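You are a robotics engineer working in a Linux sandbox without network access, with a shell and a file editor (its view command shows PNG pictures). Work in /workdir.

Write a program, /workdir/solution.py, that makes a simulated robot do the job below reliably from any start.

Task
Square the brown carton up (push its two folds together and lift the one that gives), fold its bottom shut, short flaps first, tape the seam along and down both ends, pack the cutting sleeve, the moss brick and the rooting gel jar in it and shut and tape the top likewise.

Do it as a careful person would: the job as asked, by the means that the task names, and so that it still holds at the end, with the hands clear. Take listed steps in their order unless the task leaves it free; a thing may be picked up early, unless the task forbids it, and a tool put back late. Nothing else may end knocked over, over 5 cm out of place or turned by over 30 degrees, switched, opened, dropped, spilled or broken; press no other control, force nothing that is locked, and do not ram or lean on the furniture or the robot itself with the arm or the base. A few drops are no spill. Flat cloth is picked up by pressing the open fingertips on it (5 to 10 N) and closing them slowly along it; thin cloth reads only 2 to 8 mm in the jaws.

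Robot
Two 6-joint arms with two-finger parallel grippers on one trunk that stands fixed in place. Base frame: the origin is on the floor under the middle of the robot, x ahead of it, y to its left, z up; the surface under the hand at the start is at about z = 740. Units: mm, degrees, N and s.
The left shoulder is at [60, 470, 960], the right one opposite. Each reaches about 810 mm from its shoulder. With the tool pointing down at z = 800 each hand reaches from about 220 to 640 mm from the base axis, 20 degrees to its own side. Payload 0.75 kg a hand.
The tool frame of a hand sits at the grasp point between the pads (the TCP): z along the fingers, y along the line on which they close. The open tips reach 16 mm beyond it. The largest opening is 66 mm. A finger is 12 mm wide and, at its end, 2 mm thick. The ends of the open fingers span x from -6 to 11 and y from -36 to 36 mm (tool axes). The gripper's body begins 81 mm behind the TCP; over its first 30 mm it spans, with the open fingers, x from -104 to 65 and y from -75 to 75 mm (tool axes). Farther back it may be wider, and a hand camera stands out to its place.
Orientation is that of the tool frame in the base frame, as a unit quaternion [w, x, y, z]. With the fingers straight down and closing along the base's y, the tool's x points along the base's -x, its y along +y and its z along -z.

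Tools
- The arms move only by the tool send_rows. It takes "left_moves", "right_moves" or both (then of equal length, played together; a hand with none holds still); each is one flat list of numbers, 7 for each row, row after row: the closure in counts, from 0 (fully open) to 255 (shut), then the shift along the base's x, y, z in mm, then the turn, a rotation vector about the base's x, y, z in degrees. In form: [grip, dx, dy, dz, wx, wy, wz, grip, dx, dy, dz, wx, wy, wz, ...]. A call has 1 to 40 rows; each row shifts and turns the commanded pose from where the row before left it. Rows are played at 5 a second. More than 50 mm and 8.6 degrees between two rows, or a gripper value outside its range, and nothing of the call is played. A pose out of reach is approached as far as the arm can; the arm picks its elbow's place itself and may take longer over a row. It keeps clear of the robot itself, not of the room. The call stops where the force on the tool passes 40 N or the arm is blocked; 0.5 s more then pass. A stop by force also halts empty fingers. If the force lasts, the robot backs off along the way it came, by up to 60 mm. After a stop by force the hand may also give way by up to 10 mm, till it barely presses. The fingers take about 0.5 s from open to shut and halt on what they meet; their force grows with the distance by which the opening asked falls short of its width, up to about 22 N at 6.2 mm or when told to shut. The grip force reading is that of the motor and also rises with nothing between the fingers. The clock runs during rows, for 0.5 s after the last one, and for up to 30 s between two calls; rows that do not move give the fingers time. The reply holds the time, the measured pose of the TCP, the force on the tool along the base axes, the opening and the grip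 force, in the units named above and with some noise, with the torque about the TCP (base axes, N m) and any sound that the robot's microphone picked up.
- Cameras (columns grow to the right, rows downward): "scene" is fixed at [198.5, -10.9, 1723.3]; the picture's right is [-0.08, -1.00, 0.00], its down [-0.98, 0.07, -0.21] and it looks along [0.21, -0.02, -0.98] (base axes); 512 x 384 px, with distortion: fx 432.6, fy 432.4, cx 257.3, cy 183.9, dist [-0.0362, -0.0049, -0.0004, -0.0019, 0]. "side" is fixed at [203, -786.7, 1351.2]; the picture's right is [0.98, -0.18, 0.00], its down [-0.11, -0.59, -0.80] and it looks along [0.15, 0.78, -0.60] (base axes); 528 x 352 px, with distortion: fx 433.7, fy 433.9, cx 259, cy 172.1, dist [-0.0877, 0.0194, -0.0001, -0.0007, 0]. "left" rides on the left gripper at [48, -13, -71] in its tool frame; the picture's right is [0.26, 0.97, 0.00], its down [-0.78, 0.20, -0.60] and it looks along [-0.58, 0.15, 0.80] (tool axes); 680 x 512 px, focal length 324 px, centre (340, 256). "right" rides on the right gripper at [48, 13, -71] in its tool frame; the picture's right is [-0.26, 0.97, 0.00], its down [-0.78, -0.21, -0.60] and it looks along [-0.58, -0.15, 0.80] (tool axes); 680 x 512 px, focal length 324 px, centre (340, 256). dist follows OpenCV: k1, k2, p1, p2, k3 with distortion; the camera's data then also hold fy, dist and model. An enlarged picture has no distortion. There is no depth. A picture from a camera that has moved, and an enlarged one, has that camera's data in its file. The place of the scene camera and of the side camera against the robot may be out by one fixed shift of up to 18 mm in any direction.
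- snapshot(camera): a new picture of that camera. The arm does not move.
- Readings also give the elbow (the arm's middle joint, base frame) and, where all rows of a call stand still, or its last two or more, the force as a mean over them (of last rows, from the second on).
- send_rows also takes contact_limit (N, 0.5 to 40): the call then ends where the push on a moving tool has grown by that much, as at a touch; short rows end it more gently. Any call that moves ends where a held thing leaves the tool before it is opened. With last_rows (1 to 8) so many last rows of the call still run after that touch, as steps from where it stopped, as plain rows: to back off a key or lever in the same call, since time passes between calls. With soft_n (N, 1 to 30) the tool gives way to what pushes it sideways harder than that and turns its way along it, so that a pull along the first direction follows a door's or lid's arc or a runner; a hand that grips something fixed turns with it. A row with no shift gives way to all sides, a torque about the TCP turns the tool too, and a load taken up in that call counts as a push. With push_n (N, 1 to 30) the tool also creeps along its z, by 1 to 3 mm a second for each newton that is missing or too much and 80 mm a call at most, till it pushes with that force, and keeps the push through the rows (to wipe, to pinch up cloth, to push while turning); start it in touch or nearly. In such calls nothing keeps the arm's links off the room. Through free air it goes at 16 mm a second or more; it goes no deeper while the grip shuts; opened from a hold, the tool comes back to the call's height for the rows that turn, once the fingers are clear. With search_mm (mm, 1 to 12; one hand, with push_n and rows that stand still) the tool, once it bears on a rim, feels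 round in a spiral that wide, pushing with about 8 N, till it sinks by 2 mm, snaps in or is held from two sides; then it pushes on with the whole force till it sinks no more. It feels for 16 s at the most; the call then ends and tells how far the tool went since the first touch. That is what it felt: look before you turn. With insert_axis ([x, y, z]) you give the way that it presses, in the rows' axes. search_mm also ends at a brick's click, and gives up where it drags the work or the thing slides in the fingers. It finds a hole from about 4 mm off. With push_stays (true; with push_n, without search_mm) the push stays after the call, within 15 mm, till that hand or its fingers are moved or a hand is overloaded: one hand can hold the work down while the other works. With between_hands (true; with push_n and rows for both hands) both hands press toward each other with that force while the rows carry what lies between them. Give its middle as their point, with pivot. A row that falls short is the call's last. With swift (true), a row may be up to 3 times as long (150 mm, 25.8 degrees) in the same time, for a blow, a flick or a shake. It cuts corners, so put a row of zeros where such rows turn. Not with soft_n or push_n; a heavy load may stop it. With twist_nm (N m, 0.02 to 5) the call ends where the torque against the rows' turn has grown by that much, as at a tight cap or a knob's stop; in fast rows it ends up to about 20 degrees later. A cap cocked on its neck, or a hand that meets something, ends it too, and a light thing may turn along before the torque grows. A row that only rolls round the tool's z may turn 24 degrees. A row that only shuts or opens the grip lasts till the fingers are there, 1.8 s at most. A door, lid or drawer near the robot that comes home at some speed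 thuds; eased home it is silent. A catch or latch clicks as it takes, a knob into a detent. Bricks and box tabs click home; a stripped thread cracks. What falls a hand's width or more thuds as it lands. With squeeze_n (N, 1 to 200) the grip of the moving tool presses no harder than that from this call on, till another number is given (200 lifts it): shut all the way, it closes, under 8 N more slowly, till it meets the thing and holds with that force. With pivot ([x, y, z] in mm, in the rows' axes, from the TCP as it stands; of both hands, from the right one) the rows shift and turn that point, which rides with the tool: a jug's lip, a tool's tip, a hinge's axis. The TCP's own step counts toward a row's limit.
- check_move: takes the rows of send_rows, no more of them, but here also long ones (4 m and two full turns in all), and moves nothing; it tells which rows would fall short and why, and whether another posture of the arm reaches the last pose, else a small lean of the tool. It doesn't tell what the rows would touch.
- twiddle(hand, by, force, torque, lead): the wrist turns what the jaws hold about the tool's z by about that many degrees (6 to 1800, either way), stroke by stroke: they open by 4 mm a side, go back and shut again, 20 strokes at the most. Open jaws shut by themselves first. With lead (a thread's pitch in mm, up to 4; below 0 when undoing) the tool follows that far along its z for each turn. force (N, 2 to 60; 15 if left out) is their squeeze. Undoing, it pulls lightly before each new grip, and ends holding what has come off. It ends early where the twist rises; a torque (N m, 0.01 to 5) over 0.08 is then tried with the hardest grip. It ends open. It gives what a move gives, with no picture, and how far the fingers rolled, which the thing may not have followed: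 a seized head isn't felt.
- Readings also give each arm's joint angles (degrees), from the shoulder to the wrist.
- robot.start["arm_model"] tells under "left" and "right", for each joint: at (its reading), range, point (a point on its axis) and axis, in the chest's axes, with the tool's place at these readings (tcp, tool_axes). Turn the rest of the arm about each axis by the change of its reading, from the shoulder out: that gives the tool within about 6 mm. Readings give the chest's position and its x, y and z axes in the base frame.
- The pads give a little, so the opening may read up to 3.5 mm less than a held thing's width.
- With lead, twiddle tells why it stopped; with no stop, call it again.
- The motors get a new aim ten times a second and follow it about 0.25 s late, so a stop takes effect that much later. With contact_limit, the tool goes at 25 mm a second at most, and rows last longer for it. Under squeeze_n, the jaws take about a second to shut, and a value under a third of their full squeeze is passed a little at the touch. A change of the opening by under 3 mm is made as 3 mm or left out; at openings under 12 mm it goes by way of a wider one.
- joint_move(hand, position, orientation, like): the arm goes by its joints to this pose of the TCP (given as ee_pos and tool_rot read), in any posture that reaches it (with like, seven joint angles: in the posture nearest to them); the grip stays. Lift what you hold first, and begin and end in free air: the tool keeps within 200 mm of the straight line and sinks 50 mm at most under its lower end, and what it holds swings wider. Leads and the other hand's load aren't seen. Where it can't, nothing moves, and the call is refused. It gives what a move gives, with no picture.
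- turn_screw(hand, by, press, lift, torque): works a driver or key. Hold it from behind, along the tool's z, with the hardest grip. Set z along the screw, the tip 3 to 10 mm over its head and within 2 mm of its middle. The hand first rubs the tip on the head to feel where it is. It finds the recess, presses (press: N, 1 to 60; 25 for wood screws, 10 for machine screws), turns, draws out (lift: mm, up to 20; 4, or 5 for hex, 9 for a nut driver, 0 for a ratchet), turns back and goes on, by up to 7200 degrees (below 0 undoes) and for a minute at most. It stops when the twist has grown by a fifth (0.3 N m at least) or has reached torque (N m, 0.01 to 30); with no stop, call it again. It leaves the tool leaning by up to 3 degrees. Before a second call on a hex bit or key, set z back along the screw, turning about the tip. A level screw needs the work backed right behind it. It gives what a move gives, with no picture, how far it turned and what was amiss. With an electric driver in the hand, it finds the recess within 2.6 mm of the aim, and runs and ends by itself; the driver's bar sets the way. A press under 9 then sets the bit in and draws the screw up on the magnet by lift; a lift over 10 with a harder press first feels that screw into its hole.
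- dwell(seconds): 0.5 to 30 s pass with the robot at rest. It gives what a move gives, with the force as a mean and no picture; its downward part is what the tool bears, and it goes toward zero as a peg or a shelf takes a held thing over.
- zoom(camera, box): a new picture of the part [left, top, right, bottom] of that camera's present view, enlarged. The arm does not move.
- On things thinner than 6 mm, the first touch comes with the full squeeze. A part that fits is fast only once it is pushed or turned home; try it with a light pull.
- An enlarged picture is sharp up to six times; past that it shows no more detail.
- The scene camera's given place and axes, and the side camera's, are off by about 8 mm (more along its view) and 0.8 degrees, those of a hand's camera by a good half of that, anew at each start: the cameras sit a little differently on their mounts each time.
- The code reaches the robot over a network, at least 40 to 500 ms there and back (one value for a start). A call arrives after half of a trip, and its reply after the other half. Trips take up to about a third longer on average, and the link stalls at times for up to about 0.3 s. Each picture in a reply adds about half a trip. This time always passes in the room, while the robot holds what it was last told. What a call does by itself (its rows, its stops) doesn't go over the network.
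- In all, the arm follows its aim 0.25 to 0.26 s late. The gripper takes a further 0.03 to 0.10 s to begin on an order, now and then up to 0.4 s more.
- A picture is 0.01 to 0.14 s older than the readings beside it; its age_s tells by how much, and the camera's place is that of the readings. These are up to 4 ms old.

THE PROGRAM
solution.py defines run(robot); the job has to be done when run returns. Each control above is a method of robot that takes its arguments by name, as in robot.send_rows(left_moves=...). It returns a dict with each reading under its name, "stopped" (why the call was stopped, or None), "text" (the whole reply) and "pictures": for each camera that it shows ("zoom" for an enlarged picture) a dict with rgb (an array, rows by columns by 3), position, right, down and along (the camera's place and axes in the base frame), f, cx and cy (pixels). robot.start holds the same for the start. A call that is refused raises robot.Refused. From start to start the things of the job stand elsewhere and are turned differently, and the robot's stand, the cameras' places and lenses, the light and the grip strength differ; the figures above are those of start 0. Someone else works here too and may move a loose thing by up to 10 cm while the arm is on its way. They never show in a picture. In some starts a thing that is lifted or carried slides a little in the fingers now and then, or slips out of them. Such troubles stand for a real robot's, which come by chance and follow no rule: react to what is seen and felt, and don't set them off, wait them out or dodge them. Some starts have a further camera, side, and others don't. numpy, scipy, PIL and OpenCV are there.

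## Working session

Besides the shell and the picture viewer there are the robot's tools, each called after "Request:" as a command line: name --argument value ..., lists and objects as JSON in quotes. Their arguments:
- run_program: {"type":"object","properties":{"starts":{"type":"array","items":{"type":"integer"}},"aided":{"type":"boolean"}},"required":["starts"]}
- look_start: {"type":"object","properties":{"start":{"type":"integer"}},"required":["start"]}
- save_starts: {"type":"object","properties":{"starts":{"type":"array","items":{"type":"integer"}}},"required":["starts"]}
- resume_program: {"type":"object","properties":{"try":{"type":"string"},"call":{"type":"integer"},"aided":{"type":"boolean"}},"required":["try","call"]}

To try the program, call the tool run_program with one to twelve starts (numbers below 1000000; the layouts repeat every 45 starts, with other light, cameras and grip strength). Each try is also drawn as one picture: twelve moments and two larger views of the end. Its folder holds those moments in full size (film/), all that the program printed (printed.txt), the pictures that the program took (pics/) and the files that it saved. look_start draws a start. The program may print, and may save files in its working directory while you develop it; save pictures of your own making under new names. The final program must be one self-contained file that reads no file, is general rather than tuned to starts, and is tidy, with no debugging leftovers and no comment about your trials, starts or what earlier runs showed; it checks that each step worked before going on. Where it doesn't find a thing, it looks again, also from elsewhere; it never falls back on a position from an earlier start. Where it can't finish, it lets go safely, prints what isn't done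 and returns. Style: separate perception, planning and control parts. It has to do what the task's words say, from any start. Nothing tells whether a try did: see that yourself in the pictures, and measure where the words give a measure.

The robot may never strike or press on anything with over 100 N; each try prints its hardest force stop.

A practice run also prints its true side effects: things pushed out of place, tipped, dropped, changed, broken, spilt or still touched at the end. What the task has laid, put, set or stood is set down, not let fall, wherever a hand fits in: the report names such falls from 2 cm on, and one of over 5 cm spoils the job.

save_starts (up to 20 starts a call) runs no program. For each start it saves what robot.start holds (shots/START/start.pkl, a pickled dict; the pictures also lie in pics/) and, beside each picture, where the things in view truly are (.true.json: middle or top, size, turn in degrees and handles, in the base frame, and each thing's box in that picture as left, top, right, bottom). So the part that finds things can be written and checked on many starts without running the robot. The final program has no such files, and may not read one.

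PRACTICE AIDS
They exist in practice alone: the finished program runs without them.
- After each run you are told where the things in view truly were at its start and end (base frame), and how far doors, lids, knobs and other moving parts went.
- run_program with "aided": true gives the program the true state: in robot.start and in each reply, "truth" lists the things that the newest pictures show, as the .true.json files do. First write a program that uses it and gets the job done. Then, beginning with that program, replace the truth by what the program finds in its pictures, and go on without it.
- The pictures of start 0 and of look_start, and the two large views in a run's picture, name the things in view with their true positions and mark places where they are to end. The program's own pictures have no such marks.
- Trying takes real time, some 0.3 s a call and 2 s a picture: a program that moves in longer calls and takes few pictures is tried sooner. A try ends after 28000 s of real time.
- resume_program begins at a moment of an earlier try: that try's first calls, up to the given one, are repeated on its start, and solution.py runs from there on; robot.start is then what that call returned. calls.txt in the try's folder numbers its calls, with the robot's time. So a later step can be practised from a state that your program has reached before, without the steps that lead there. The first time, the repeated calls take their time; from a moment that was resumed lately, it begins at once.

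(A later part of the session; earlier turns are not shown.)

```bash
cd /workdir && cat dev/harness.py exp/f1.py; cat exp/c1.py
```

```text
# ---------------- dev harness
import os, sys, pickle, time, traceback, base64
np.set_printoptions(precision=1, suppress=True, linewidth=200)
_log=None
def print(*a):
    global _log
    if os.path.exists('.link'):
        if _log is None: _log=open('log.txt','a',buffering=1)
        _log.write(' '.join(str(x) for x in a)+'\n')
    else: sys.stdout.write(' '.join(str(x) for x in a)+'\n')
class Spy:
    def __init__(s,r,n=0): s.r=r; s.n=n; s.start=r.start; s.Refused=r.Refused; s.truth={}; s.fresh={}; s.upd(r.start)
    def upd(s,r):
        if r.get('truth'): s.fresh={t['name'].replace('brown carton ',''):t for t in r['truth']}; s.truth.update(s.fresh)
    def __getattr__(s,k):
        f=getattr(s.r,k)
        def g(**kw):
            r=f(**kw); s.n+=1; s.upd(r)
            if r.get('stopped'): print(f'[{s.n}] STOPPED',r['stopped'][:200])
            if 'thud' in r['text']: print(f'[{s.n}] thud')
            return r
        return g
SPY=None
def vdump(v): return dict(rgb=cv2.imencode('.png',v.rgb)[1],hidden=cv2.imencode('.png',v.hidden)[1],**{k:x for k,x in v.__dict__.items() if k not in('rgb','image','hidden','arm')},arm=v.arm.__dict__)
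def keep(name,views,**more): pickle.dump(dict(views=[vdump(v) for v in views],truth=SPY.truth,**more),open(f'k_{name}.pkl','wb'))
def plain(o):
    if isinstance(o,dict): return {k:plain(v) for k,v in o.items()}
    if isinstance(o,list): return [plain(v) for v in o]
    if isinstance(o,tuple): return ('@nt',type(o).__name__,[plain(v) for v in o]) if hasattr(o,'_fields') else tuple(plain(v) for v in o)
    if isinstance(o,Arm) and plain.short: return ('@arm',o.hand)
    if type(o).__name__ in globals() and globals()[type(o).__name__] is type(o): return ('@obj',type(o).__name__,plain({k:v for k,v in o.__dict__.items() if k not in('robot','reply','rig')}))
    return o
def unplain(o,arms):
    if isinstance(o,dict): return {k:unplain(v,arms) for k,v in o.items()}
    if isinstance(o,list): return [unplain(v,arms) for v in o]
    if isinstance(o,tuple):
        if o and isinstance(o[0],str) and o[0]=='@nt': return globals()[o[1]](*unplain(o[2],arms))
        if o and isinstance(o[0],str) and o[0]=='@arm': return arms[o[1]]
        if o and isinstance(o[0],str) and o[0]=='@obj': x=object.__new__(globals()[o[1]]); x.__dict__.update(unplain(o[2],arms)); return x
        return tuple(unplain(v,arms) for v in o)
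    return o
def save(job,tag,done):
    plain.short=False; A=plain(job.rig.arms); plain.short=True
    pickle.dump(dict(arms=A,rig=plain(job.rig),job=plain(job),n=SPY.n,done=done,truth=SPY.truth),open(f'st_{tag}.pkl','wb')); print('== saved',tag,'call',SPY.n,'t',round(time.time()-T0))
def truth_line():
    o=[]
    for n,t in sorted(SPY.fresh.items()):
        if 'now' in t:
            if abs(t['now'])>=0.5: o.append(''.join(w[0] if w not in('back','bottom') else w[:2] for w in n.split())+f"={t['now']:.0f}")
        elif 'centre' in t: o.append(f"{n.split()[-1]}{[int(x) for x in t['centre']]} y{t['yaw']:.0f} t{t['tilt']:.0f}")
    return ' '.join(o)
def peek(tag=''):
    SPY.snapshot(camera='scene'); print(f'[{SPY.n}]',tag,'| TRUE',truth_line())
def lags(rig,*a): print(f'[{SPY.n}]',*a,*[f"{h[0]} lag {rig.lag(h)} w {rig.opening(h)}" for h in HANDS])
def gauge(job):
    if not hasattr(job,'_g'):
        t=SPY.truth['brown carton']; job._g=(vec(*t['centre'][:2],0),job.carton.place*(1,1,0),job.carton.yaw-t['yaw']); print('gauge',job._g[1]-job._g[0],round(job._g[2],1))
    a,b,w=job._g; return lambda p:Rz(w)@(vec(*p)-a)+b
def true_carton(job,like):
    """the truth as a Carton numbered like `like`"""
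    T=SPY.truth; g=gauge(job); piv={n:g(t['pivot']) for n,t in T.items() if 'flap' in n}
    if len(piv)<8 and not like.lying: return None
    if like.lying:
        t=T['brown carton']; p=g(t['centre']); return like.changed(x=p[0],y=p[1],z=p[2]+1.75,yaw=t['yaw']+job._g[2],shear=T['left wall']['now'])
    c=np.mean(list(piv.values()),0); yaw=like.yaw+wrap(T['brown carton']['yaw']+job._g[2]-like.yaw,180); C=like.changed(x=c[0],y=c[1],z=c[2],yaw=yaw)
    L={n:(p-c)@Rz(yaw) for n,p in piv.items()}; U=np.zeros(4); D=np.zeros(4); m={}
    for n,l in L.items():
        i=(0 if l[1]<0 else 2) if n.split()[0] in('front','back') else (1 if l[0]>0 else 3); (U if l[2]>0 else D)[i]=T[n]['now']; m[i]=l
    return C.changed(upper=U,lower=D,shear=atand(*(m[2]-m[0])[1::-1]))
NOBS=[0]
def judge(job,views,guess,carton,share):
    if not SPY.truth: print(f'[{SPY.n}] EST',carton.state[[0,1,2,3,6]],carton.upper,carton.lower,round(share,2)); keep(f'o{SPY.n}',views,guess=(guess.lying,guess.state),true=None); return carton
    SPY.snapshot(camera='scene'); t=true_carton(job,carton)
    keep(f'o{SPY.n}',views,guess=(guess.lying,guess.state),true=None if t is None else (t.lying,t.state))
    if t is None: print(f'[{SPY.n}] EST',carton.state,truth_line()); return carton
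    print(f'[{SPY.n}] TRUE',t.state[[0,1,2,3,6]],t.upper,t.lower,'tilt',SPY.truth['brown carton']['tilt'],'ERR',(carton.state-t.state)[[0,1,2,3,6]],carton.upper-t.upper,round(share,2))
    return t if globals().get('USE_TRUTH') else carton
def run(robot):
    global SPY,T0
    T0=time.time(); R=globals().get('RESUME'); SPY=Spy(robot,R['n'] if R else 0); done=0
    if R:
        arms=unplain(R['arms'],None); job=unplain(R['job'],arms); job.rig=unplain(R['rig'],arms); job.rig.robot=SPY; job.rig.reply=robot.start; done=R['done']; SPY.truth={**R['truth'],**SPY.truth}
    else: job=Job(SPY)
    try:
        if done==1 and SPY.truth: gauge(job)
        if 'experiment' in globals() and R: return experiment(job)
        for i,step in enumerate(Job.STEPS):
            if i<done: continue
            print('##',step); name,*args=step if isinstance(step,tuple) else (step,)
            getattr(job,name)(*args)
            if i==0 and SPY.truth: gauge(job)
            save(job,f'{i:02d}',i+1)
            if i==globals().get('UNTIL'): break
        if 'experiment' in globals(): experiment(job)
    except Exception: print(traceback.format_exc()[-1500:]); peek('error')
def experiment(job):
    rig=job.rig
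    for lift in (6,36,70):
        plan=Erection(job.carton); rig.approach(plan.ways())
        rig.move({"left": [plan.left(10, 15)], "right": [plan.near_fold(8, 20)]}); rig.settle(*HANDS)
        rig.move({"left": [plan.left(7, -10), plan.left(3, -10)], "right": [plan.near_fold(8, 6), plan.near_fold(-12, 6)]}, step=5)
        def way(push,h):
            d=plan.axes@vec(0,-np.sqrt(370**2-(h-6)**2),h-6); return plan.right(plan.stop*(1,1,0)+up(TABLE+6)+d-unit(d)*push)
        for push in (14,20,26,32,38):
            rig.go("right",way(push,lift),step=5,hold=2); SPY.snapshot(camera='scene')
            p,R=rig.pose("right"); tip=p+R@vec(0,-33,16)
            print(lift,push,'lag',rig.lag('right'),rig.lag('left'),'dist',round(norm(tip-plan.stop),1),'th',SPY.truth['left wall']['now'],rig.reply['right_wrist_force'])
            if SPY.truth['left wall']['now']>6: break
        if SPY.truth['left wall']['now']>6: break
        rig.go("right",way(14,lift),way(14,6),way(-10,6),way(-10,60),step=8); rig.go("left",plan.left(10,60)); job.observe(job.carton)
def T(b,n,k='centre'): return np.array(b.truth[n][k])
SG={'left':1,'right':-1}
def box(b,end='bottom'):
    hn,hf=T(b,f'front {end} flap','pivot'),T(b,f'back {end} flap','pivot')
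    K=Rz(b.truth['brown carton']['yaw'])
    if K[0,0]<0: K=K@Rz(180)
    return (hn+hf)/2,K
def ang(b,end='bottom'): return [b.truth[h+f' {end} flap']['now'] for h in ('front','back','left','right')],b.truth['brown carton']['centre'],b.truth['brown carton']['yaw']
def gunpose(b):
    t=b.truth['red tape gun']; c=np.array(t['centre']); d=unit(c-np.array(t['handles'][0])); y=b.rot('right')[:,1]
    z=unit(np.cross(d,y)); G=np.c_[d,np.cross(z,d),z]@Rz(-9.7)
    return c+G@V(141,-50,0),G
def gun(b):
    p,G=gunpose(b); t=b.truth['red tape gun']; Rl=b.rot('right').T@G
    print('  roller',p,'xg',(G[:,0]*100).round(),'tilt',t['tilt'],'beta',round(math.degrees(math.atan2(Rl[2,0],Rl[0,0])),1),'in tool',b.rot('right').T@(p-b.pos('right')))
class Gun:
    def __init__(s,b,M,K):
        s.b,s.M,s.K=b,M,K; s.fix()
    def fix(s):
        if __name__=='dry': s.Rl=Ry(-82); s.pl=V(33,-35,238); return
        b=s.b; p,G=gunpose(b); s.Rl=b.rot('right').T@G; s.pl=b.rot('right').T@(p-b.pos('right'))
    def at(s,x,z,lean=0,y=0):
        G=s.K@Ry(-lean)@np.c_[[0,0,-1],[1,0,0],[0,-1,0]]; R=G@s.Rl.T
        return (s.M+s.K@V(x,y,z)-R@s.pl,R)
    def tell(s,*a):
        b=s.b; p,G=gunpose(b); print(*a,'roller',s.K.T@(p-s.M),'xg',(s.K.T@G[:,0]*100).round(),'err',b.err('right'),lg(b.rot('right')@b.R['right'].T),'F',b.F('right'),'w',b.W('right'),ang(b))
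def pinch(M,K,up=0): return (M+K@V(0,-76,5+up),K@frame([0,0,-1],[-1,0,0]))
def carry(b,M1,psi,end='bottom'):
    M,K=box(b,end); y0=lg(K)[2]; M1=V(*M1,M[2])
    b.path(right=[pinch(M,K,105)+(0,)]); b.settle('right'); b.path(right=[pinch(M,K)],step=15); b.go('right',g=255,hold=2)
    b.path(right=[pinch(M,K,18)]+[pinch(M+(M1-M)*t,Rz(y0+(psi-y0)*t),18) for t in (0.25,0.5,0.75,1)]+[pinch(M1,Rz(psi),-3)],step=12,rstep=4)
    b.go('right',g=0,hold=2); b.by('right',[0,0,105]); b.snap('scene'); b.state()
def vblock(b,end='bottom'):
    M,K=box(b,end)
    def vb(h,pitch,out,z):
        sg=SG[h]; R=K@frame([0,-sg*cosd(pitch),-sind(pitch)],[-1,0,0])
        return (M+K@V(0,sg*(78.5+out),z)-R@V(0,sg*33,16),R,0)
    b.path(**{h:[vb(h,30,70,110),vb(h,5,30,-15),vb(h,5,15,-15)] for h in H}); b.settle(*H)
    for pitch,out,z in ((5,0,-15),(15,-4,-15),(25,-5,-15),(35,-5,-17),(45,-4,-22),(50,-3,-35),(50,0,-50),(50,3,-62)):
        b.path(**{h:[vb(h,pitch,out,z)] for h in H},step=5,rstep=3); print(pitch,z,b.err('left'),b.err('right'),ang(b,end))
    b.path(**{h:[vb(h,50,3,-62)] for h in H},hold=25); print(ang(b,end))
    b.path(**{h:[vb(h,50,8,-20),vb(h,50,30,30),vb(h,50,40,80)] for h in H},step=10); b.snap('scene'); print(ang(b,end))
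def boxK(b,end='bottom',near=90):
    M,K=box(b,end); a=lg(K)[2]; a+=180*round((near-a)/180); return M,Rz(a),a
def point(az,pitch):
    d=V(cosd(az),sind(az),0); return frame(d*cosd(pitch)-V(0,0,sind(pitch)),-d*sind(pitch)-V(0,0,cosd(pitch)))
def stroke(b,M,a0,a1,half,M1,pre=8,z=-40,lift=70,yawk=0.5):
    def pose(h,C,a,out,up=0):
        n=V(-sind(a),cosd(a),0)*SG[h]; R=Rz(a*yawk)@Rx(-40*SG[h])@DOWN
        return (C+n*(half+out)+V(0,0,z+up)-R@V(0,0,16),R,255)
    b.path(**{h:[pose(h,M,a0,35,lift),pose(h,M,a0,25)] for h in H}); b.settle(*H)
    b.path(**{h:[pose(h,M,a0,3),pose(h,M,a0,-pre,0),pose(h,M,a0,-pre,22)] for h in H},step=6)
    b.path(**{h:[pose(h,M+(M1-M)*u,a0+(a1-a0)*u,-pre,22) for u in np.linspace(0,1,9)[1:]] for h in H},step=8,rstep=3); print('turned',b.truth['brown carton'])
    b.path(**{h:[pose(h,M1,a1,-pre,0),pose(h,M1,a1,25),pose(h,M1,a1,35,lift)] for h in H},step=10); b.snap('scene'); print(boxK(b)[::2])
def turn(b,end='bottom'):
    M,K,a=boxK(b,end); M1=V(360,-50,M[2]); dry=__name__=='dry'
    stroke(b,M,a-90,45,113.5,M1)
    M,K,a=boxK(b,end,near=-45)
    if dry: M,a=M1,-45
    stroke(b,M,a,45,78.5,M1)
    M,K,a=boxK(b,end,near=45)
    if dry: M,a=M1,45
    stroke(b,M,a-90,0,113.5,M1)
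def strip(b,end='bottom'):
    M,K,a=boxK(b,end); g=Gun(b,M,K); roll=roller(b,g,end)
    b.path(right=[g.at(-180,20,22,-80),g.at(-100,45,22),g.at(-20,40,22)],step=15); b.settle('right'); g.fix()
    roll((5,30,22),(5,3,22),(-100,3,22),(-122,3,22))
    roll((-135,10,30),(-138,0,60),(-138,-15,96)); g.fix()
    roll((-138,-15,96),(-115,-15,96),(-115,-5,96),(-115,6,96))
    roll((-138,6,96),(-138,-15,96),(-115,-15,96),(-115,-30,92),(-115,-45,88))
    roll((-140,-45,88),(-170,-30,88),(-200,-30,88),(-230,-30,88))
    b.path(right=[g.at(-200,-10,80,-110)],step=15); b.zoom('right',M+K@V(-113,0,-30),130)
def fetch(b):
    t=b.truth['red tape gun']; G=Rz(t['yaw']); p0=np.array(t['centre'])+G@V(-75,-17,11); y=t['yaw']
    b.go('right',[380,-400,1020],DOWN,0); b.path(right=[(p0+[0,0,150],G@DOWN),(p0+[0,0,70],)]); b.settle('right'); b.go('right',p0,step=15)
    b.go('right',g=255,hold=4)
    b.path(right=[(p0+G@V(216*(1-cosd(a))*0.8,0,216*sind(a)),) for a in (10,20,30,40,50,60,75)],step=15); gun(b)
    b.go('right',[480,-540,1090],step=15,hold=3); gun(b)
    b.go('right',[480,-500,1090],Ry(-29)@DOWN,rstep=3,hold=3); gun(b); b.go('right',R=Ry(-8)@DOWN,rstep=3,hold=2); gun(b)
    b.mem=dict(p0=p0,y=y)
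def shut(b,M,K,end='bottom',x=75,tilt=45):
    R=K@Rz(180)@Ry(-tilt)@DOWN
    tip=lambda z,g=0:(M+K@V(x,0,z)-R@V(0,0,16),R,g)
    b.path(left=[tip(110),tip(70)]); b.settle('left')
    for z,g in ((40,0),(25,30),(10,60),(-5,90),(-15,90)):
        b.path(left=[tip(z,g)],step=5,ramp=True); print(z,b.err('left'),b.W('left'),ang(b,end))
def putback(b):
    p0,y=b.mem['p0'],b.mem['y']; G=Rz(y)
    arc=lambda a,t=0:(p0+G@V(216*(1-cosd(a))*0.9,0,216*sind(a)-14*sind(t))-G@Ry(-t)@DOWN@V(0,0,14)+V(0,0,-14),G@Ry(-t)@DOWN)
    b.go('right',[480,-500,1090],G@Ry(-29)@DOWN,step=15); gun(b)
    b.path(right=[(arc(68,29)[0]+[0,0,40],arc(68,29)[1])]+[arc(a,a*0.4) for a in (68,60,45,30,15,0)],step=12); gun(b); b.show('right')
    b.go('right',g=0,hold=2); b.by('right',[0,0,120]); b.state()

def roller(b,g,end='bottom'):
    def roll(*L,**k):
        for x,z,l in L:
            b.path(right=[g.at(x,z,l)],step=4,rstep=2,**k); K=g.K
            p,G=gunpose(b); m,_,_=boxK(b,end); print(x,z,l,'roller',K.T@(p-m),'lean',round(math.degrees(math.atan2((K.T@G)[0,0],-G[2,0]))),'err',K.T@b.err('right'),'L',K.T@b.err('left'),'w',b.W('right'),'box',K.T@(m-g.M),ang(b,end)[0][:2])
    return roll
```

```bash
cd /workdir && for f in e15 e39 e36 e35 e40; do echo "--- $f"; cat exp/$f.py; done; cat tools/log.sh tools/sub.py dev/lib.py dev/t_reach.py; ls runs | tail -12
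```

```text
--- e15
def T(b,n,k='centre'): return np.array(b.truth[n][k])
SG={'left':1,'right':-1}
def run(robot):
    b=Bot(robot); b.snap('scene'); b.state()
    def box():
        hn,hf=T(b,'front bottom flap','pivot'),T(b,'back bottom flap','pivot')
        return (hn+hf)/2,Rz(b.truth['brown carton']['yaw']+90)
    M,K=box()
    def ang(): return [b.truth[h+' bottom flap']['now'] for h in ('front','back','left','right')],b.truth['brown carton']['centre'],b.truth['brown carton']['yaw']
    hinge={h:T(b,h+' bottom flap','pivot') for h in H}
    def tipw(h,s,z,g=0):
        R=K@Ry(-15)@DOWN; sg=SG[h]
        return (hinge[h]+K@V(20,-sg*s,z)-R@V(0,-sg*33*(1-g/255),16),R,g)
    b.path(**{h:[tipw(h,40,60),tipw(h,40,0),tipw(h,35,-35)] for h in H},step=12); print(ang())
    b.path(**{h:[tipw(h,12,-35,190)] for h in H},step=3,ramp=True); print(ang(),b.W('left'),b.W('right'))
    b.path(**{h:[tipw(h,35,-35,0),tipw(h,40,0),tipw(h,40,60),tipw(h,-20,130)] for h in H},step=10,ramp=True); print(ang())
    b.go('left',[330,230,1050],DOWN)
    M,K=box()
    def pinch(M,K,up=0): return (M+K@V(76,0,5+up),K@frame([0,0,-1],[0,-1,0]))
    b.path(right=[pinch(M,K,105)]); b.settle('right'); b.path(right=[pinch(M,K)],step=15); b.go('right',g=255,hold=2)
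    M1=V(400,-100,M[2]); y0=b.truth['brown carton']['yaw']+90
    b.path(right=[pinch(M,K,18)]+[pinch(M+(M1-M)*t,Rz(y0+(-90-y0)*t),18) for t in (0.25,0.5,0.75,1)]+[pinch(M1,Rz(-90),-3)],step=12,rstep=4,quiet=False)
    b.go('right',g=0,hold=2); b.by('right',[0,0,105]); b.snap('scene'); b.state(); b.save('turned')
    M,K=box(); K=K@Rz(90)
    def vb(h,pitch,out,z):
        sg=SG[h]; R=K@frame([0,-sg*cosd(pitch),-sind(pitch)],[-1,0,0])
        return (M+K@V(0,sg*(78.5+out),z)-R@V(0,sg*33,16),R,0)
    b.path(**{h:[vb(h,30,90,90),vb(h,5,30,-15),vb(h,5,15,-15)] for h in H},quiet=False); b.settle(*H)
    for pitch,out,z in ((5,0,-15),(15,-5,-15),(25,-7,-15),(35,-7,-17),(45,-7,-22),(50,-6,-30),(50,-4,-40),(50,-3,-50),(50,-3,-58)):
        b.path(**{h:[vb(h,pitch,out,z)] for h in H},step=5,rstep=3); print(pitch,z,b.err('left'),b.err('right'),ang())
        if pitch==35: b.snap('scene')
    b.snap('scene'); b.snap('left'); b.save('long')
--- e39
def run(robot):
    b=Bot(robot); b.snap('scene'); b.state(); M,K,a=boxK(b,'top'); A=Rz(a-90); print(M,a)
    for n in b.truth:
        if 'flap' in n: print(n,b.truth[n].get('pivot'),b.truth[n].get('size'))
    print({k:v for k,v in b.truth.items() if 'flap' not in k and 'wall' not in k})
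    def tipw(h,s,z,g=0):
        R=A@Ry(-15)@DOWN; sg=SG[h]
        return (M+A@V(0,sg*(110-s),z-3.5)-R@V(0,-sg*33*(1-g/255),16),R,g)
    an=lambda:ang(b,'top')
    b.path(**{h:[tipw(h,-45,130),tipw(h,-35,110),tipw(h,-25,55)] for h in H}); b.settle(*H)
    for s,z in ((0,55),(25,48),(42,22),(42,0),(40,-15),(35,-25),(33,-33)):
        b.path(**{h:[tipw(h,s,z)] for h in H},step=8); print(s,z,b.err('left'),b.err('right'),an())
    for t in (0,30,30,60,120,240):
        for i in range(t//30): b.last=robot.dwell(seconds=30); b.n+=1
        b.snap('scene'); print('held',t,an())
        b.path(**{h:[tipw(h,40,0),tipw(h,45,45)] for h in H},step=12); print('  rest',an())
        if t==240: break
        b.path(**{h:[tipw(h,42,0),tipw(h,35,-25),tipw(h,33,-33)] for h in H},step=12)
    for i in range(3):
        b.last=robot.dwell(seconds=30); b.n+=1; b.snap('scene'); print('later',an())
--- e36
def flip(b):
    M,K,a=boxK(b); A=Rz(a-90); C0=M+[0,0,-80]; C1=V(370,-60,905); C2=V(370,-60,821)
    def pose(h,C,A,th,out,tilt):
        sg=SG[h]; R=A@Ry(th)@Rx(-tilt*sg)@DOWN if th<=90 else A@Rx(sg*(90-tilt))@Ry(th)@Rx(-90*sg)@DOWN
        return (C+A@V(0,sg*(113.5+out),0)-R@V(0,0,16),R,255)
    def tell(*x):
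        t=b.truth['brown carton']; print(*x,t['centre'],t['yaw'],t['tilt'],b.truth['back wall']['centre'],'err',*[b.err(h) for h in H],'F',*[b.F(h) for h in H],b.Q('left')[3:],b.Q('right')[3:])
    I=np.eye(3)
    b.path(**{h:[pose(h,C0+[0,0,120],A,0,45,45),pose(h,C0,A,0,25,55)] for h in H}); b.settle(*H)
    b.path(**{h:[pose(h,C0,A,0,-8,55)] for h in H},step=6); tell('clamp')
    b.path(**{h:[pose(h,C0+[0,0,25],A,0,-8,60),pose(h,C1,I,0,-8,90)] for h in H},step=8,rstep=4); tell('up')
    for th in range(30,181,30):
        b.path(**{h:[pose(h,C1,I,t,-8,90) for t in (th-20,th-10,th)] for h in H},rstep=5); tell(th)
        if th==90: b.snap('scene')
    b.path(**{h:[pose(h,C2+[0,0,30],I,180,-8,60)] for h in H},step=8,rstep=4); tell('low')
    b.path(**{h:[pose(h,C2,I,180,-8,60)] for h in H},step=6); tell('down'); b.snap('scene')
    b.path(**{h:[pose(h,C2,I,180,30,60),pose(h,C2+[0,0,150],I,180,70,60)] for h in H},step=12)
    b.path(**{h:[pose(h,C2+[0,0,170],I,t,80,90) for t in (180,135,90,45,0)]+[pose(h,C2+[0,0,200],I,0,100,0)] for h in H})
    b.snap('scene'); tell('off'); b.state()
def run(robot):
    b=Bot(robot); b.snap('scene'); b.state()
    M,K,a=boxK(b); shut(b,M,K,x=85,tilt=40); fetch(b)
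    strip(b); putback(b); b.by('left',[0,30,80],step=10); b.go('right',[400,-380,1020]); b.snap('scene'); b.state(); b.save('taped')
    flip(b); b.save('flipped')
--- e35
def run(robot):
    b=Bot(robot); b.snap('scene'); b.state()
    b.go('right',[400,-380,1020])
    def tell(*x):
        t=b.truth['brown carton']; print(*x,t['centre'],t['yaw'],t['tilt'],'err',*[b.err(h) for h in H],'F',*[b.F(h) for h in H])
    def test(name,Rf,tip,z,g,pre=8):
        M,K,a=boxK(b); A=Rz(a-90)
        def pose(h,out,up=0):
            R=A@Rf(SG[h]); return (M+A@V(0,SG[h]*(113.5+out),z+up)-R@tip(SG[h]),R,g)
        b.path(**{h:[pose(h,40,80),pose(h,20)] for h in H}); b.settle(*H)
        b.path(**{h:[pose(h,-pre)] for h in H},step=5); tell(name,'clamp')
        b.path(**{h:[pose(h,-pre,25)] for h in H},step=9); tell('  up')
        b.path(**{h:[pose(h,-pre,0),pose(h,20),pose(h,40,80)] for h in H},step=8)
    test('p45 closed',lambda s:point(-90*s,45),lambda s:V(-4,0,16),-40,255)
    test('p20 closed',lambda s:point(-90*s,20),lambda s:V(-4,0,16),-45,255)
    test('p20 open',lambda s:point(-90*s,20),lambda s:V(-4,0,16),-45,0)
    test('p5 closed',lambda s:point(-90*s,5),lambda s:V(-4,0,16),-45,255)
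    test('p0 open',lambda s:point(-90*s,0),lambda s:V(-4,0,16),-45,0)
    test('p-10 closed',lambda s:point(-90*s,-10),lambda s:V(4,0,16),-30,255)
    def stroke(M,a0,a1,half,M1,pre=8,z=-40,lift=70,yawk=0.5):
        def pose(h,C,a,out,up=0):
            n=V(-sind(a),cosd(a),0)*SG[h]; R=Rz(a*yawk)@Rx(-40*SG[h])@DOWN
            return (C+n*(half+out)+V(0,0,z+up)-R@V(0,0,16),R,255)
        b.path(**{h:[pose(h,M,a0,35,lift),pose(h,M,a0,25)] for h in H}); b.settle(*H)
        b.path(**{h:[pose(h,M,a0,3),pose(h,M,a0,-pre,0),pose(h,M,a0,-pre,22)] for h in H},step=6)
        for t in np.linspace(0,1,4):
            a=a0+(a1-a0)*t; b.path(**{h:[pose(h,M+(M1-M)*u,a0+(a1-a0)*u,-pre,22) for u in np.linspace(max(0,t-1/3),t,4)[1:]] for h in H},step=8,rstep=3)
            m,K,y=boxK(b,near=a); y=(y-a+45)%90-45+a; K=Rz(y)
            print(round(a),'box',m,round(y),'tips',*[K.T@(b.pos(h)+b.rot(h)@V(0,0,16)-m) for h in H],'err',*[K.T@b.err(h) for h in H],b.truth['brown carton']['tilt'])
        b.path(**{h:[pose(h,M1,a1,-pre,0),pose(h,M1,a1,25),pose(h,M1,a1,35,lift)] for h in H},step=10); b.snap('scene'); print(boxK(b)[::2])
    b.path(**{h:[(V(350,-60+SG[h]*200,1020),DOWN)] for h in H})
    M,K,a=boxK(b); M1=V(360,-50,M[2]); dry=__name__=='dry'
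    stroke(M,a-90,45,113.5,M1)
    M,K,a=boxK(b,near=-45)
    if dry: M,a=M1,-45
    stroke(M,a,45,78.5,M1)
    M,K,a=boxK(b,near=45)
    if dry: M,a=M1,45
    stroke(M,a-90,0,113.5,M1)
    b.save('along')
--- e40
def run(robot):
    b=Bot(robot); t=b.truth['brown carton'] if b.truth else None
    G=Rz(t['yaw']); C=np.array(t['centre'])+G@V(75,0,5); rng=np.random.default_rng(1); data=[]
    for h in H:
        o=H[1-H.index(h)]; b.go(o,[330,SG[o]*430,1100],DOWN,0)
        Rc,pc=camrot(h); P=[]
        while len(P)<34:
            az,tl,ro=rng.uniform(-180,180),rng.uniform(0,85),rng.uniform(-110,110)
            R=rv(V(cosd(az),sind(az),0)*tl)@Rz(ro)@DOWN; A=R@Rc
            d=A@unit([rng.uniform(-.35,.35),rng.uniform(-.5,-.1),1]); cam=C-d*rng.uniform(260,430); p=cam-R@pc
            q=ik(h,p,R)
            if q is None or d[2]>-0.55 or p[2]<880 or p[0]<220 or p[0]>560 or (q<QLO+12).any() or (q>QHI-12).any() or q[4]<28 or q[2]<30 or abs(q[3])>130: continue
            w=fk(h,q)[3]
            if w[2]<930 or w[0]<190 or w[0]>540: continue
            P.append((q,p,R))
        q=b.q[h]
        while P:
            i=int(np.argmin([np.abs(x[0]-q).sum() for x in P])); q1,p,R=P.pop(i)
            n=int(np.abs(q1-q).max()/8)+1; W=[fk(h,q+(q1-q)*k/n)[:2] for k in range(1,n+1)]
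            W=[(V(p[0],p[1],max(p[2],870)),R) for p,R in W]
            b.path(**{h:W},hold=1); q=q1; r=b.snap(h)
            data.append(dict(h=h,pic=r['pictures'][h],read={k:v for k,v in b.last.items() if k.startswith(h)},s=b.s[h].copy(),q=b.q[h].copy(),snap={k:v for k,v in r.items() if k not in('pictures',)}))
        q1=ik(h,[330,SG[h]*300,1080],DOWN); n=int(np.abs(q1-q).max()/8)+1; b.path(**{h:[fk(h,q+(q1-q)*k/n)[:2] for k in range(1,n+1)]})
    b.go('right',[330,-430,1100],DOWN,0); z=b.zoom('scene',C,230)
    pickle.dump(dict(data=data,start=robot.start,zoom=z),open('cal.pkl','wb'))
#!/bin/bash
# log.sh [lines] : logs of the newest run number
cd /workdir; N=$(ls runs | sort -V | tail -1 | cut -d_ -f1); for R in runs/${N}_*; do echo $R; tail -n ${1:-80} $R/log.txt | cut -c1-${2:-230}; grep -A12 Traceback $R/printed.txt; done; true
def sub(p,a,b):
    p='/workdir/'+p; s=open(p).read(); assert a in s,(p,a); open(p,'w').write(s.replace(a,b,1))
def cut(p,a,b,new):
    "replace from marker a up to (not including) marker b"
    p='/workdir/'+p; s=open(p).read(); i=s.index(a); j=s.index(b,i+1) if b else len(s); open(p,'w').write(s[:i]+new+s[j:])
import sys,pickle,time,glob,os; sys.path.insert(0,'/workdir/dev')
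from prog import *
np.set_printoptions(precision=1,suppress=True,linewidth=200)
def load(run,name):
    d=pickle.load(open(f'/workdir/runs/{run}/k_{name}.pkl','rb')); V=[]
    for e in d['views']:
        v=object.__new__(View); v.__dict__.update(e); v.rgb=cv2.imdecode(e['rgb'],1); v.hidden=cv2.imdecode(e['hidden'],0); v.image=cv2.GaussianBlur(v.rgb.astype(np.float32),(0,0),0.7)
        v.arm=object.__new__(Arm); v.arm.__dict__.update(e['arm']); V.append(v)
    d['views']=V; return V,d
def show(ims,cols=3,scale=1.0,out='/workdir/view/a.png'):
    ims=[cv2.resize(np.clip(i,0,255).astype(np.uint8),None,fx=scale,fy=scale,interpolation=cv2.INTER_AREA if scale<1 else cv2.INTER_CUBIC) for i in ims]; ims=[i[:,:,::-1] if i.ndim==3 else np.dstack([i]*3) for i in ims]
    h=max(i.shape[0] for i in ims); w=max(i.shape[1] for i in ims); M=np.zeros((-(-len(ims)//cols)*h,cols*w,3),np.uint8)
    for k,i in enumerate(ims): M[k//cols*h:k//cols*h+i.shape[0],k%cols*w:k%cols*w+i.shape[1]]=i
    cv2.imwrite(out,M)
def dots(im,uv,col=(0,0,255),r=1):
    for u in np.reshape(uv,(-1,2)):
        if np.abs(u).max()<5000: cv2.circle(im,(int(u[0]*16+.5),int(u[1]*16+.5)),int(r*16),col,-1,cv2.LINE_AA,4)
    return im
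from lib import *
st=pickle.load(open('/workdir/shots/43/start.pkl','rb')); A={h:Arm(h,st) for h in HANDS}
def margin(ways):
    try: T=joint_tracks(A,{h:w[0] for h,w in ways.items()},ways,30,10)
    except Unreachable as e: return str(e)[4:30]
    return ' '.join(f"{h[0]}:"+'%d/%d'%(np.minimum(t[:,:6]-Arm.LOW,Arm.HIGH-t[:,:6]).min(),np.minimum(t[:,:6]-Arm.LOW,Arm.HIGH-t[:,:6]).min(0).argmin()) for h,t in T.items())
if __name__=='__main__':
  for x,y in ((370,-50),(370,-70),(405,-80),(405,-100)):
    for yaw in (-110,-100,-90,-80,-70):
        c=Carton.flat(400,-112,yaw); r,ca,l=plan_stand_up(c.changed(shear=82),Carton.standing(x,y,-90))
        print(x,yaw,margin(Erection(c).ways()),'|',margin({'right':r+ca+l}))
061_start3
061_start43
062_start3
063_start3
064_start10
064_start21
064_start28
064_start36
064_start4
065_start21
066_start21
067_start21
```

View /workdir/start0/pics/000_side.png

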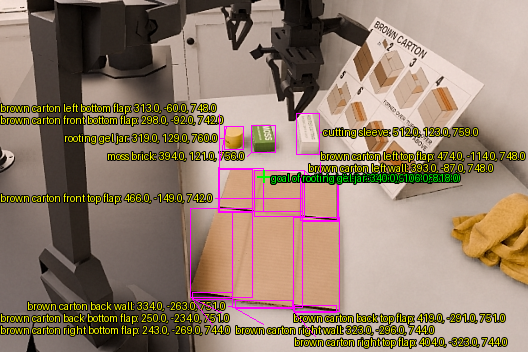

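View /workdir/start0/pics/000_scene.png

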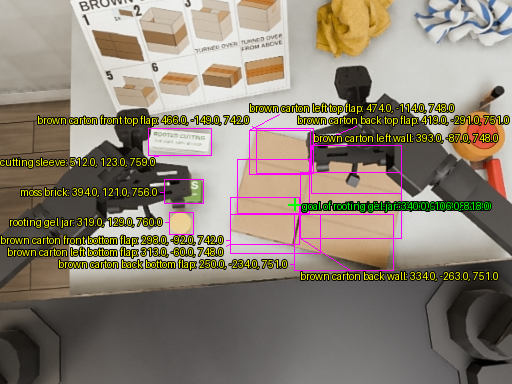

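```bash
cd /workdir && cat runs/067_start21/log.txt | cut -c1-220; echo; cat runs/066_start21/log.txt | cut -c1-220; cat runs/066_start21/calls.txt | sed -n '184,190p' | cut -c1-200
```

```text
6 14 lag [  2.3 -10.1  -1.6] [ 4.2 -1.1  9. ] dist 366.6 th 2.0 [0.4, -12.0, 2.0]
6 20 lag [  3.8 -15.9  -1.9] [ 4.5 -1.2  8.5] dist 366.7 th 2.0 [0.0, -15.6, 3.8]
6 26 lag [  6.1 -21.2  -2. ] [ 4.2 -1.   8.4] dist 366.4 th 2.0 [-2.2, -21.3, 9.4]
6 32 lag [  7.5 -26.3  -2.2] [ 5.1 -0.8  8.8] dist 365.8 th 2.0 [-3.3, -27.5, 11.2]
6 38 lag [ 11.4 -31.   -2. ] [5.7 0.  8.7] dist 365.2 th 2.0 [-0.9, -30.3, 10.3]
[209] TRUE [ 386.  -113.1  743.8  -82.1    2. ] [-0.8  0.   0.5 -0.4] [-1.   8.5  0.   0.8] tilt 0 ERR [ 0.2  0.   0.6 -0.2 -0.4] [0. 0. 0. 0.] 0.92
36 14 lag [ 1.5 -9.8 -0.4] [ 2.8 -0.5  8.8] dist 366.2 th 3.2 [0.2, -7.8, -5.1]
36 20 lag [  3.5 -13.   -0.4] [ 2.6 -0.2  8.7] dist 363.9 th 12.3 [4.1, -12.5, -2.9]

## park
cutting sleeve Grip(tilt=15, depth=20, offset=-20, lean=10) -121.5 [1.  0.5 0. ] 0.0 0.54
[111] gripped l lag [-0.8  0.7 -0.5] w 44.0 r lag [-0.9 -0.4 -3.5] w 66.0
[119] parked cutting sleeve [560. 260. 740.] -90 | TRUE baw=178 carton[373, -171, 742] y-61 t0 leaflet[713, 136, 873] y-86 t0 sleeve[556, 263, 759] y-90 t0 lw=2 brick[402, 82, 756] y-91 t0 gun[373, -556, 769] y26 t0 rw=2
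moss brick Grip(tilt=15, depth=20, offset=0, lean=0) -90.0 [1.5 0.  0. ] -2.0 0.77
[130] gripped l lag [-0.2  1.2 -2.4] w 50.9 r lag [-1.9 -0.1 -2.3] w 66.0
[137] parked moss brick [470. 250. 740.] 0 | TRUE baw=178 carton[373, -171, 742] y-61 t0 leaflet[713, 136, 873] y-86 t0 sleeve[556, 263, 759] y-90 t0 brick[470, 252, 756] y0 t0 gun[373, -556, 769] y26 t0 rw=2 jar[319, 12
rooting gel jar Grip(tilt=15, depth=20, offset=0, lean=0) 0 [-1.5  0.   0. ] 0 0.78
[148] gripped l lag [ 2.  -3.8  2.2] w 47.2 r lag [-2.2 -0.5 -1.1] w 66.0
[154] parked rooting gel jar [380. 250. 740.] 0 | TRUE baw=178 carton[373, -171, 742] y-61 t0 leaflet[713, 136, 873] y-86 t0 sleeve[556, 263, 759] y-90 t0 lw=2 brick[470, 252, 756] y0 t0 gun[373, -556, 769] y26 t0 rw=2 j
== saved 02 call 156 t 58
## place_flat
[165] TRUE [ 388.  -117.1  743.8  -80.1    2. ] [-0.4  0.   4.5  0.1] [-0.6  6.1  1.5  0.7] tilt 0 ERR [-0.1 -0.5  0.6  0.   0. ] [0. 0. 0. 0.] 0.91
[175] TRUE [ 382.  -112.1  743.8  -82.1    2. ] [-0.6  0.   1.2 -0.2] [-1.   0.   0.   0.5] tilt 0 ERR [ 0.   0.1 -0.4  0.1 -0.1] [0. 0. 0. 0.] 0.96
[183] TRUE [ 383.  -111.1  743.8  -82.1    2. ] [-0.5  0.   0.5  0.1] [-0.2  0.  -0.   0.3] tilt 0 ERR [ 1.1 -0.5  1.  -0.2 -0.1] [0. 0. 0. 0.] 0.98
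== saved 03 call 183 t 91
## square
[190] touch l lag [3.6 0.8 8.4] w 66.0 r lag [ 3.4 -6.7 -0.4] w 66.0
[192] lifted | TRUE baw=178 carton[385, -106, 750] y-82 t4 sleeve[556, 263, 759] y-90 t0 lw=2 brick[470, 252, 756] y0 t0 rw=2 jar[379, 253, 760] y-123 t0
[193] push l lag [3.8 0.5 7.9] w 66.0 r lag [  5.1 -13.7  -3.2] w 66.0
[194]  | TRUE baw=178 carton[385, -106, 750] y-82 t4 sleeve[556, 263, 759] y-90 t0 lw=2 brick[470, 252, 756] y0 t0 rw=2 jar[379, 253, 760] y-123 t0
[195] push l lag [4.7 0.7 8.4] w 65.9 r lag [  7.4 -19.   -3.5] w 66.1
[196]  | TRUE baw=178 carton[386, -106, 750] y-81 t4 sleeve[556, 263, 759] y-90 t0 lw=2 brick[470, 252, 756] y0 t0 rw=2 jar[379, 253, 760] y-123 t0
[197] 15 l lag [4.  0.3 6.3] w 65.8 r lag [  6.8 -17.1  -3.3] w 66.0
[198] 22 l lag [4.  0.8 6.6] w 65.8 r lag [  7.6 -21.3  -3.4] w 66.1
[199] 30 l lag [4.6 1.8 6.4] w 65.8 r lag [  5.8 -15.2  -0.4] w 66.0
[200] 40 l lag [4.7 1.9 6.4] w 65.8 r lag [  6.7 -12.9   0.4] w 66.0
[201] 55 l lag [4.9 2.1 7. ] w 66.0 r lag [ 6.7 -8.4  4.4] w 66.0
[202] 70 l lag [4.6 2.1 7.1] w 66.0 r lag [ 3.6 -3.5  5.8] w 66.0
[203] 80 l lag [5.  1.9 7.3] w 66.0 r lag [ 3.9 -2.6  6.6] w 65.8
[204] 90 l lag [4.8 2.  7.8] w 66.0 r lag [ 3.6 -2.   7.1] w 65.8
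[205] up | TRUE baw=86 carton[386, -105, 745] y-81 t2 sleeve[556, 263, 759] y-90 t0 lw=94 brick[470, 252, 756] y0 t0 rw=94 jar[379, 253, 760] y-123 t0
[209] over l lag [-2.3  1.3 -3.8] w 66.0 r lag [ 6.5 -0.5 14.4] w 65.5
[210]  | TRUE baw=45 carton[390, -105, 742] y-81 t0 sleeve[556, 263, 759] y-90 t0 lw=135 brick[470, 252, 756] y0 t0 rw=135 jar[379, 253, 760] y-123 t0
[216] TRUE [ 385.  -116.1  743.8  -81.1   83.5] [ 0.1  0.6 -0.2  0.1] [-0.2  0.   0.1  0.2] tilt 0 ERR [ 0.4 -0.3  0.2 -0.6  0.1] [0. 0. 0. 0.] 0.88
== saved 04 call 216 t 152
## stand_up
[226] pinched l lag [-3.   1.3 -5.3] w 66.0 r lag [-0.5 -0.3 -0.7] w 2.8
[238] TRUE [370.4 -30.6 866.5 -89.1  83.4] [ 0.  -0.   0.2 -0. ] [ 0.9 -0.   0.3  0. ] tilt 90 ERR [ 0.4  0.2  0.1 -0.7 -0.2] [ 0.4 -0.8  0.5 -0.2] 0.78
== saved 05 call 238 t 182
184 351.5 s send_rows
185 354.5 s send_rows
186 355.5 s send_rows
187 356.2 s send_rows
188 357.2 s send_rows
189 358.1 s send_rows
190 360.7 s send_rows
```

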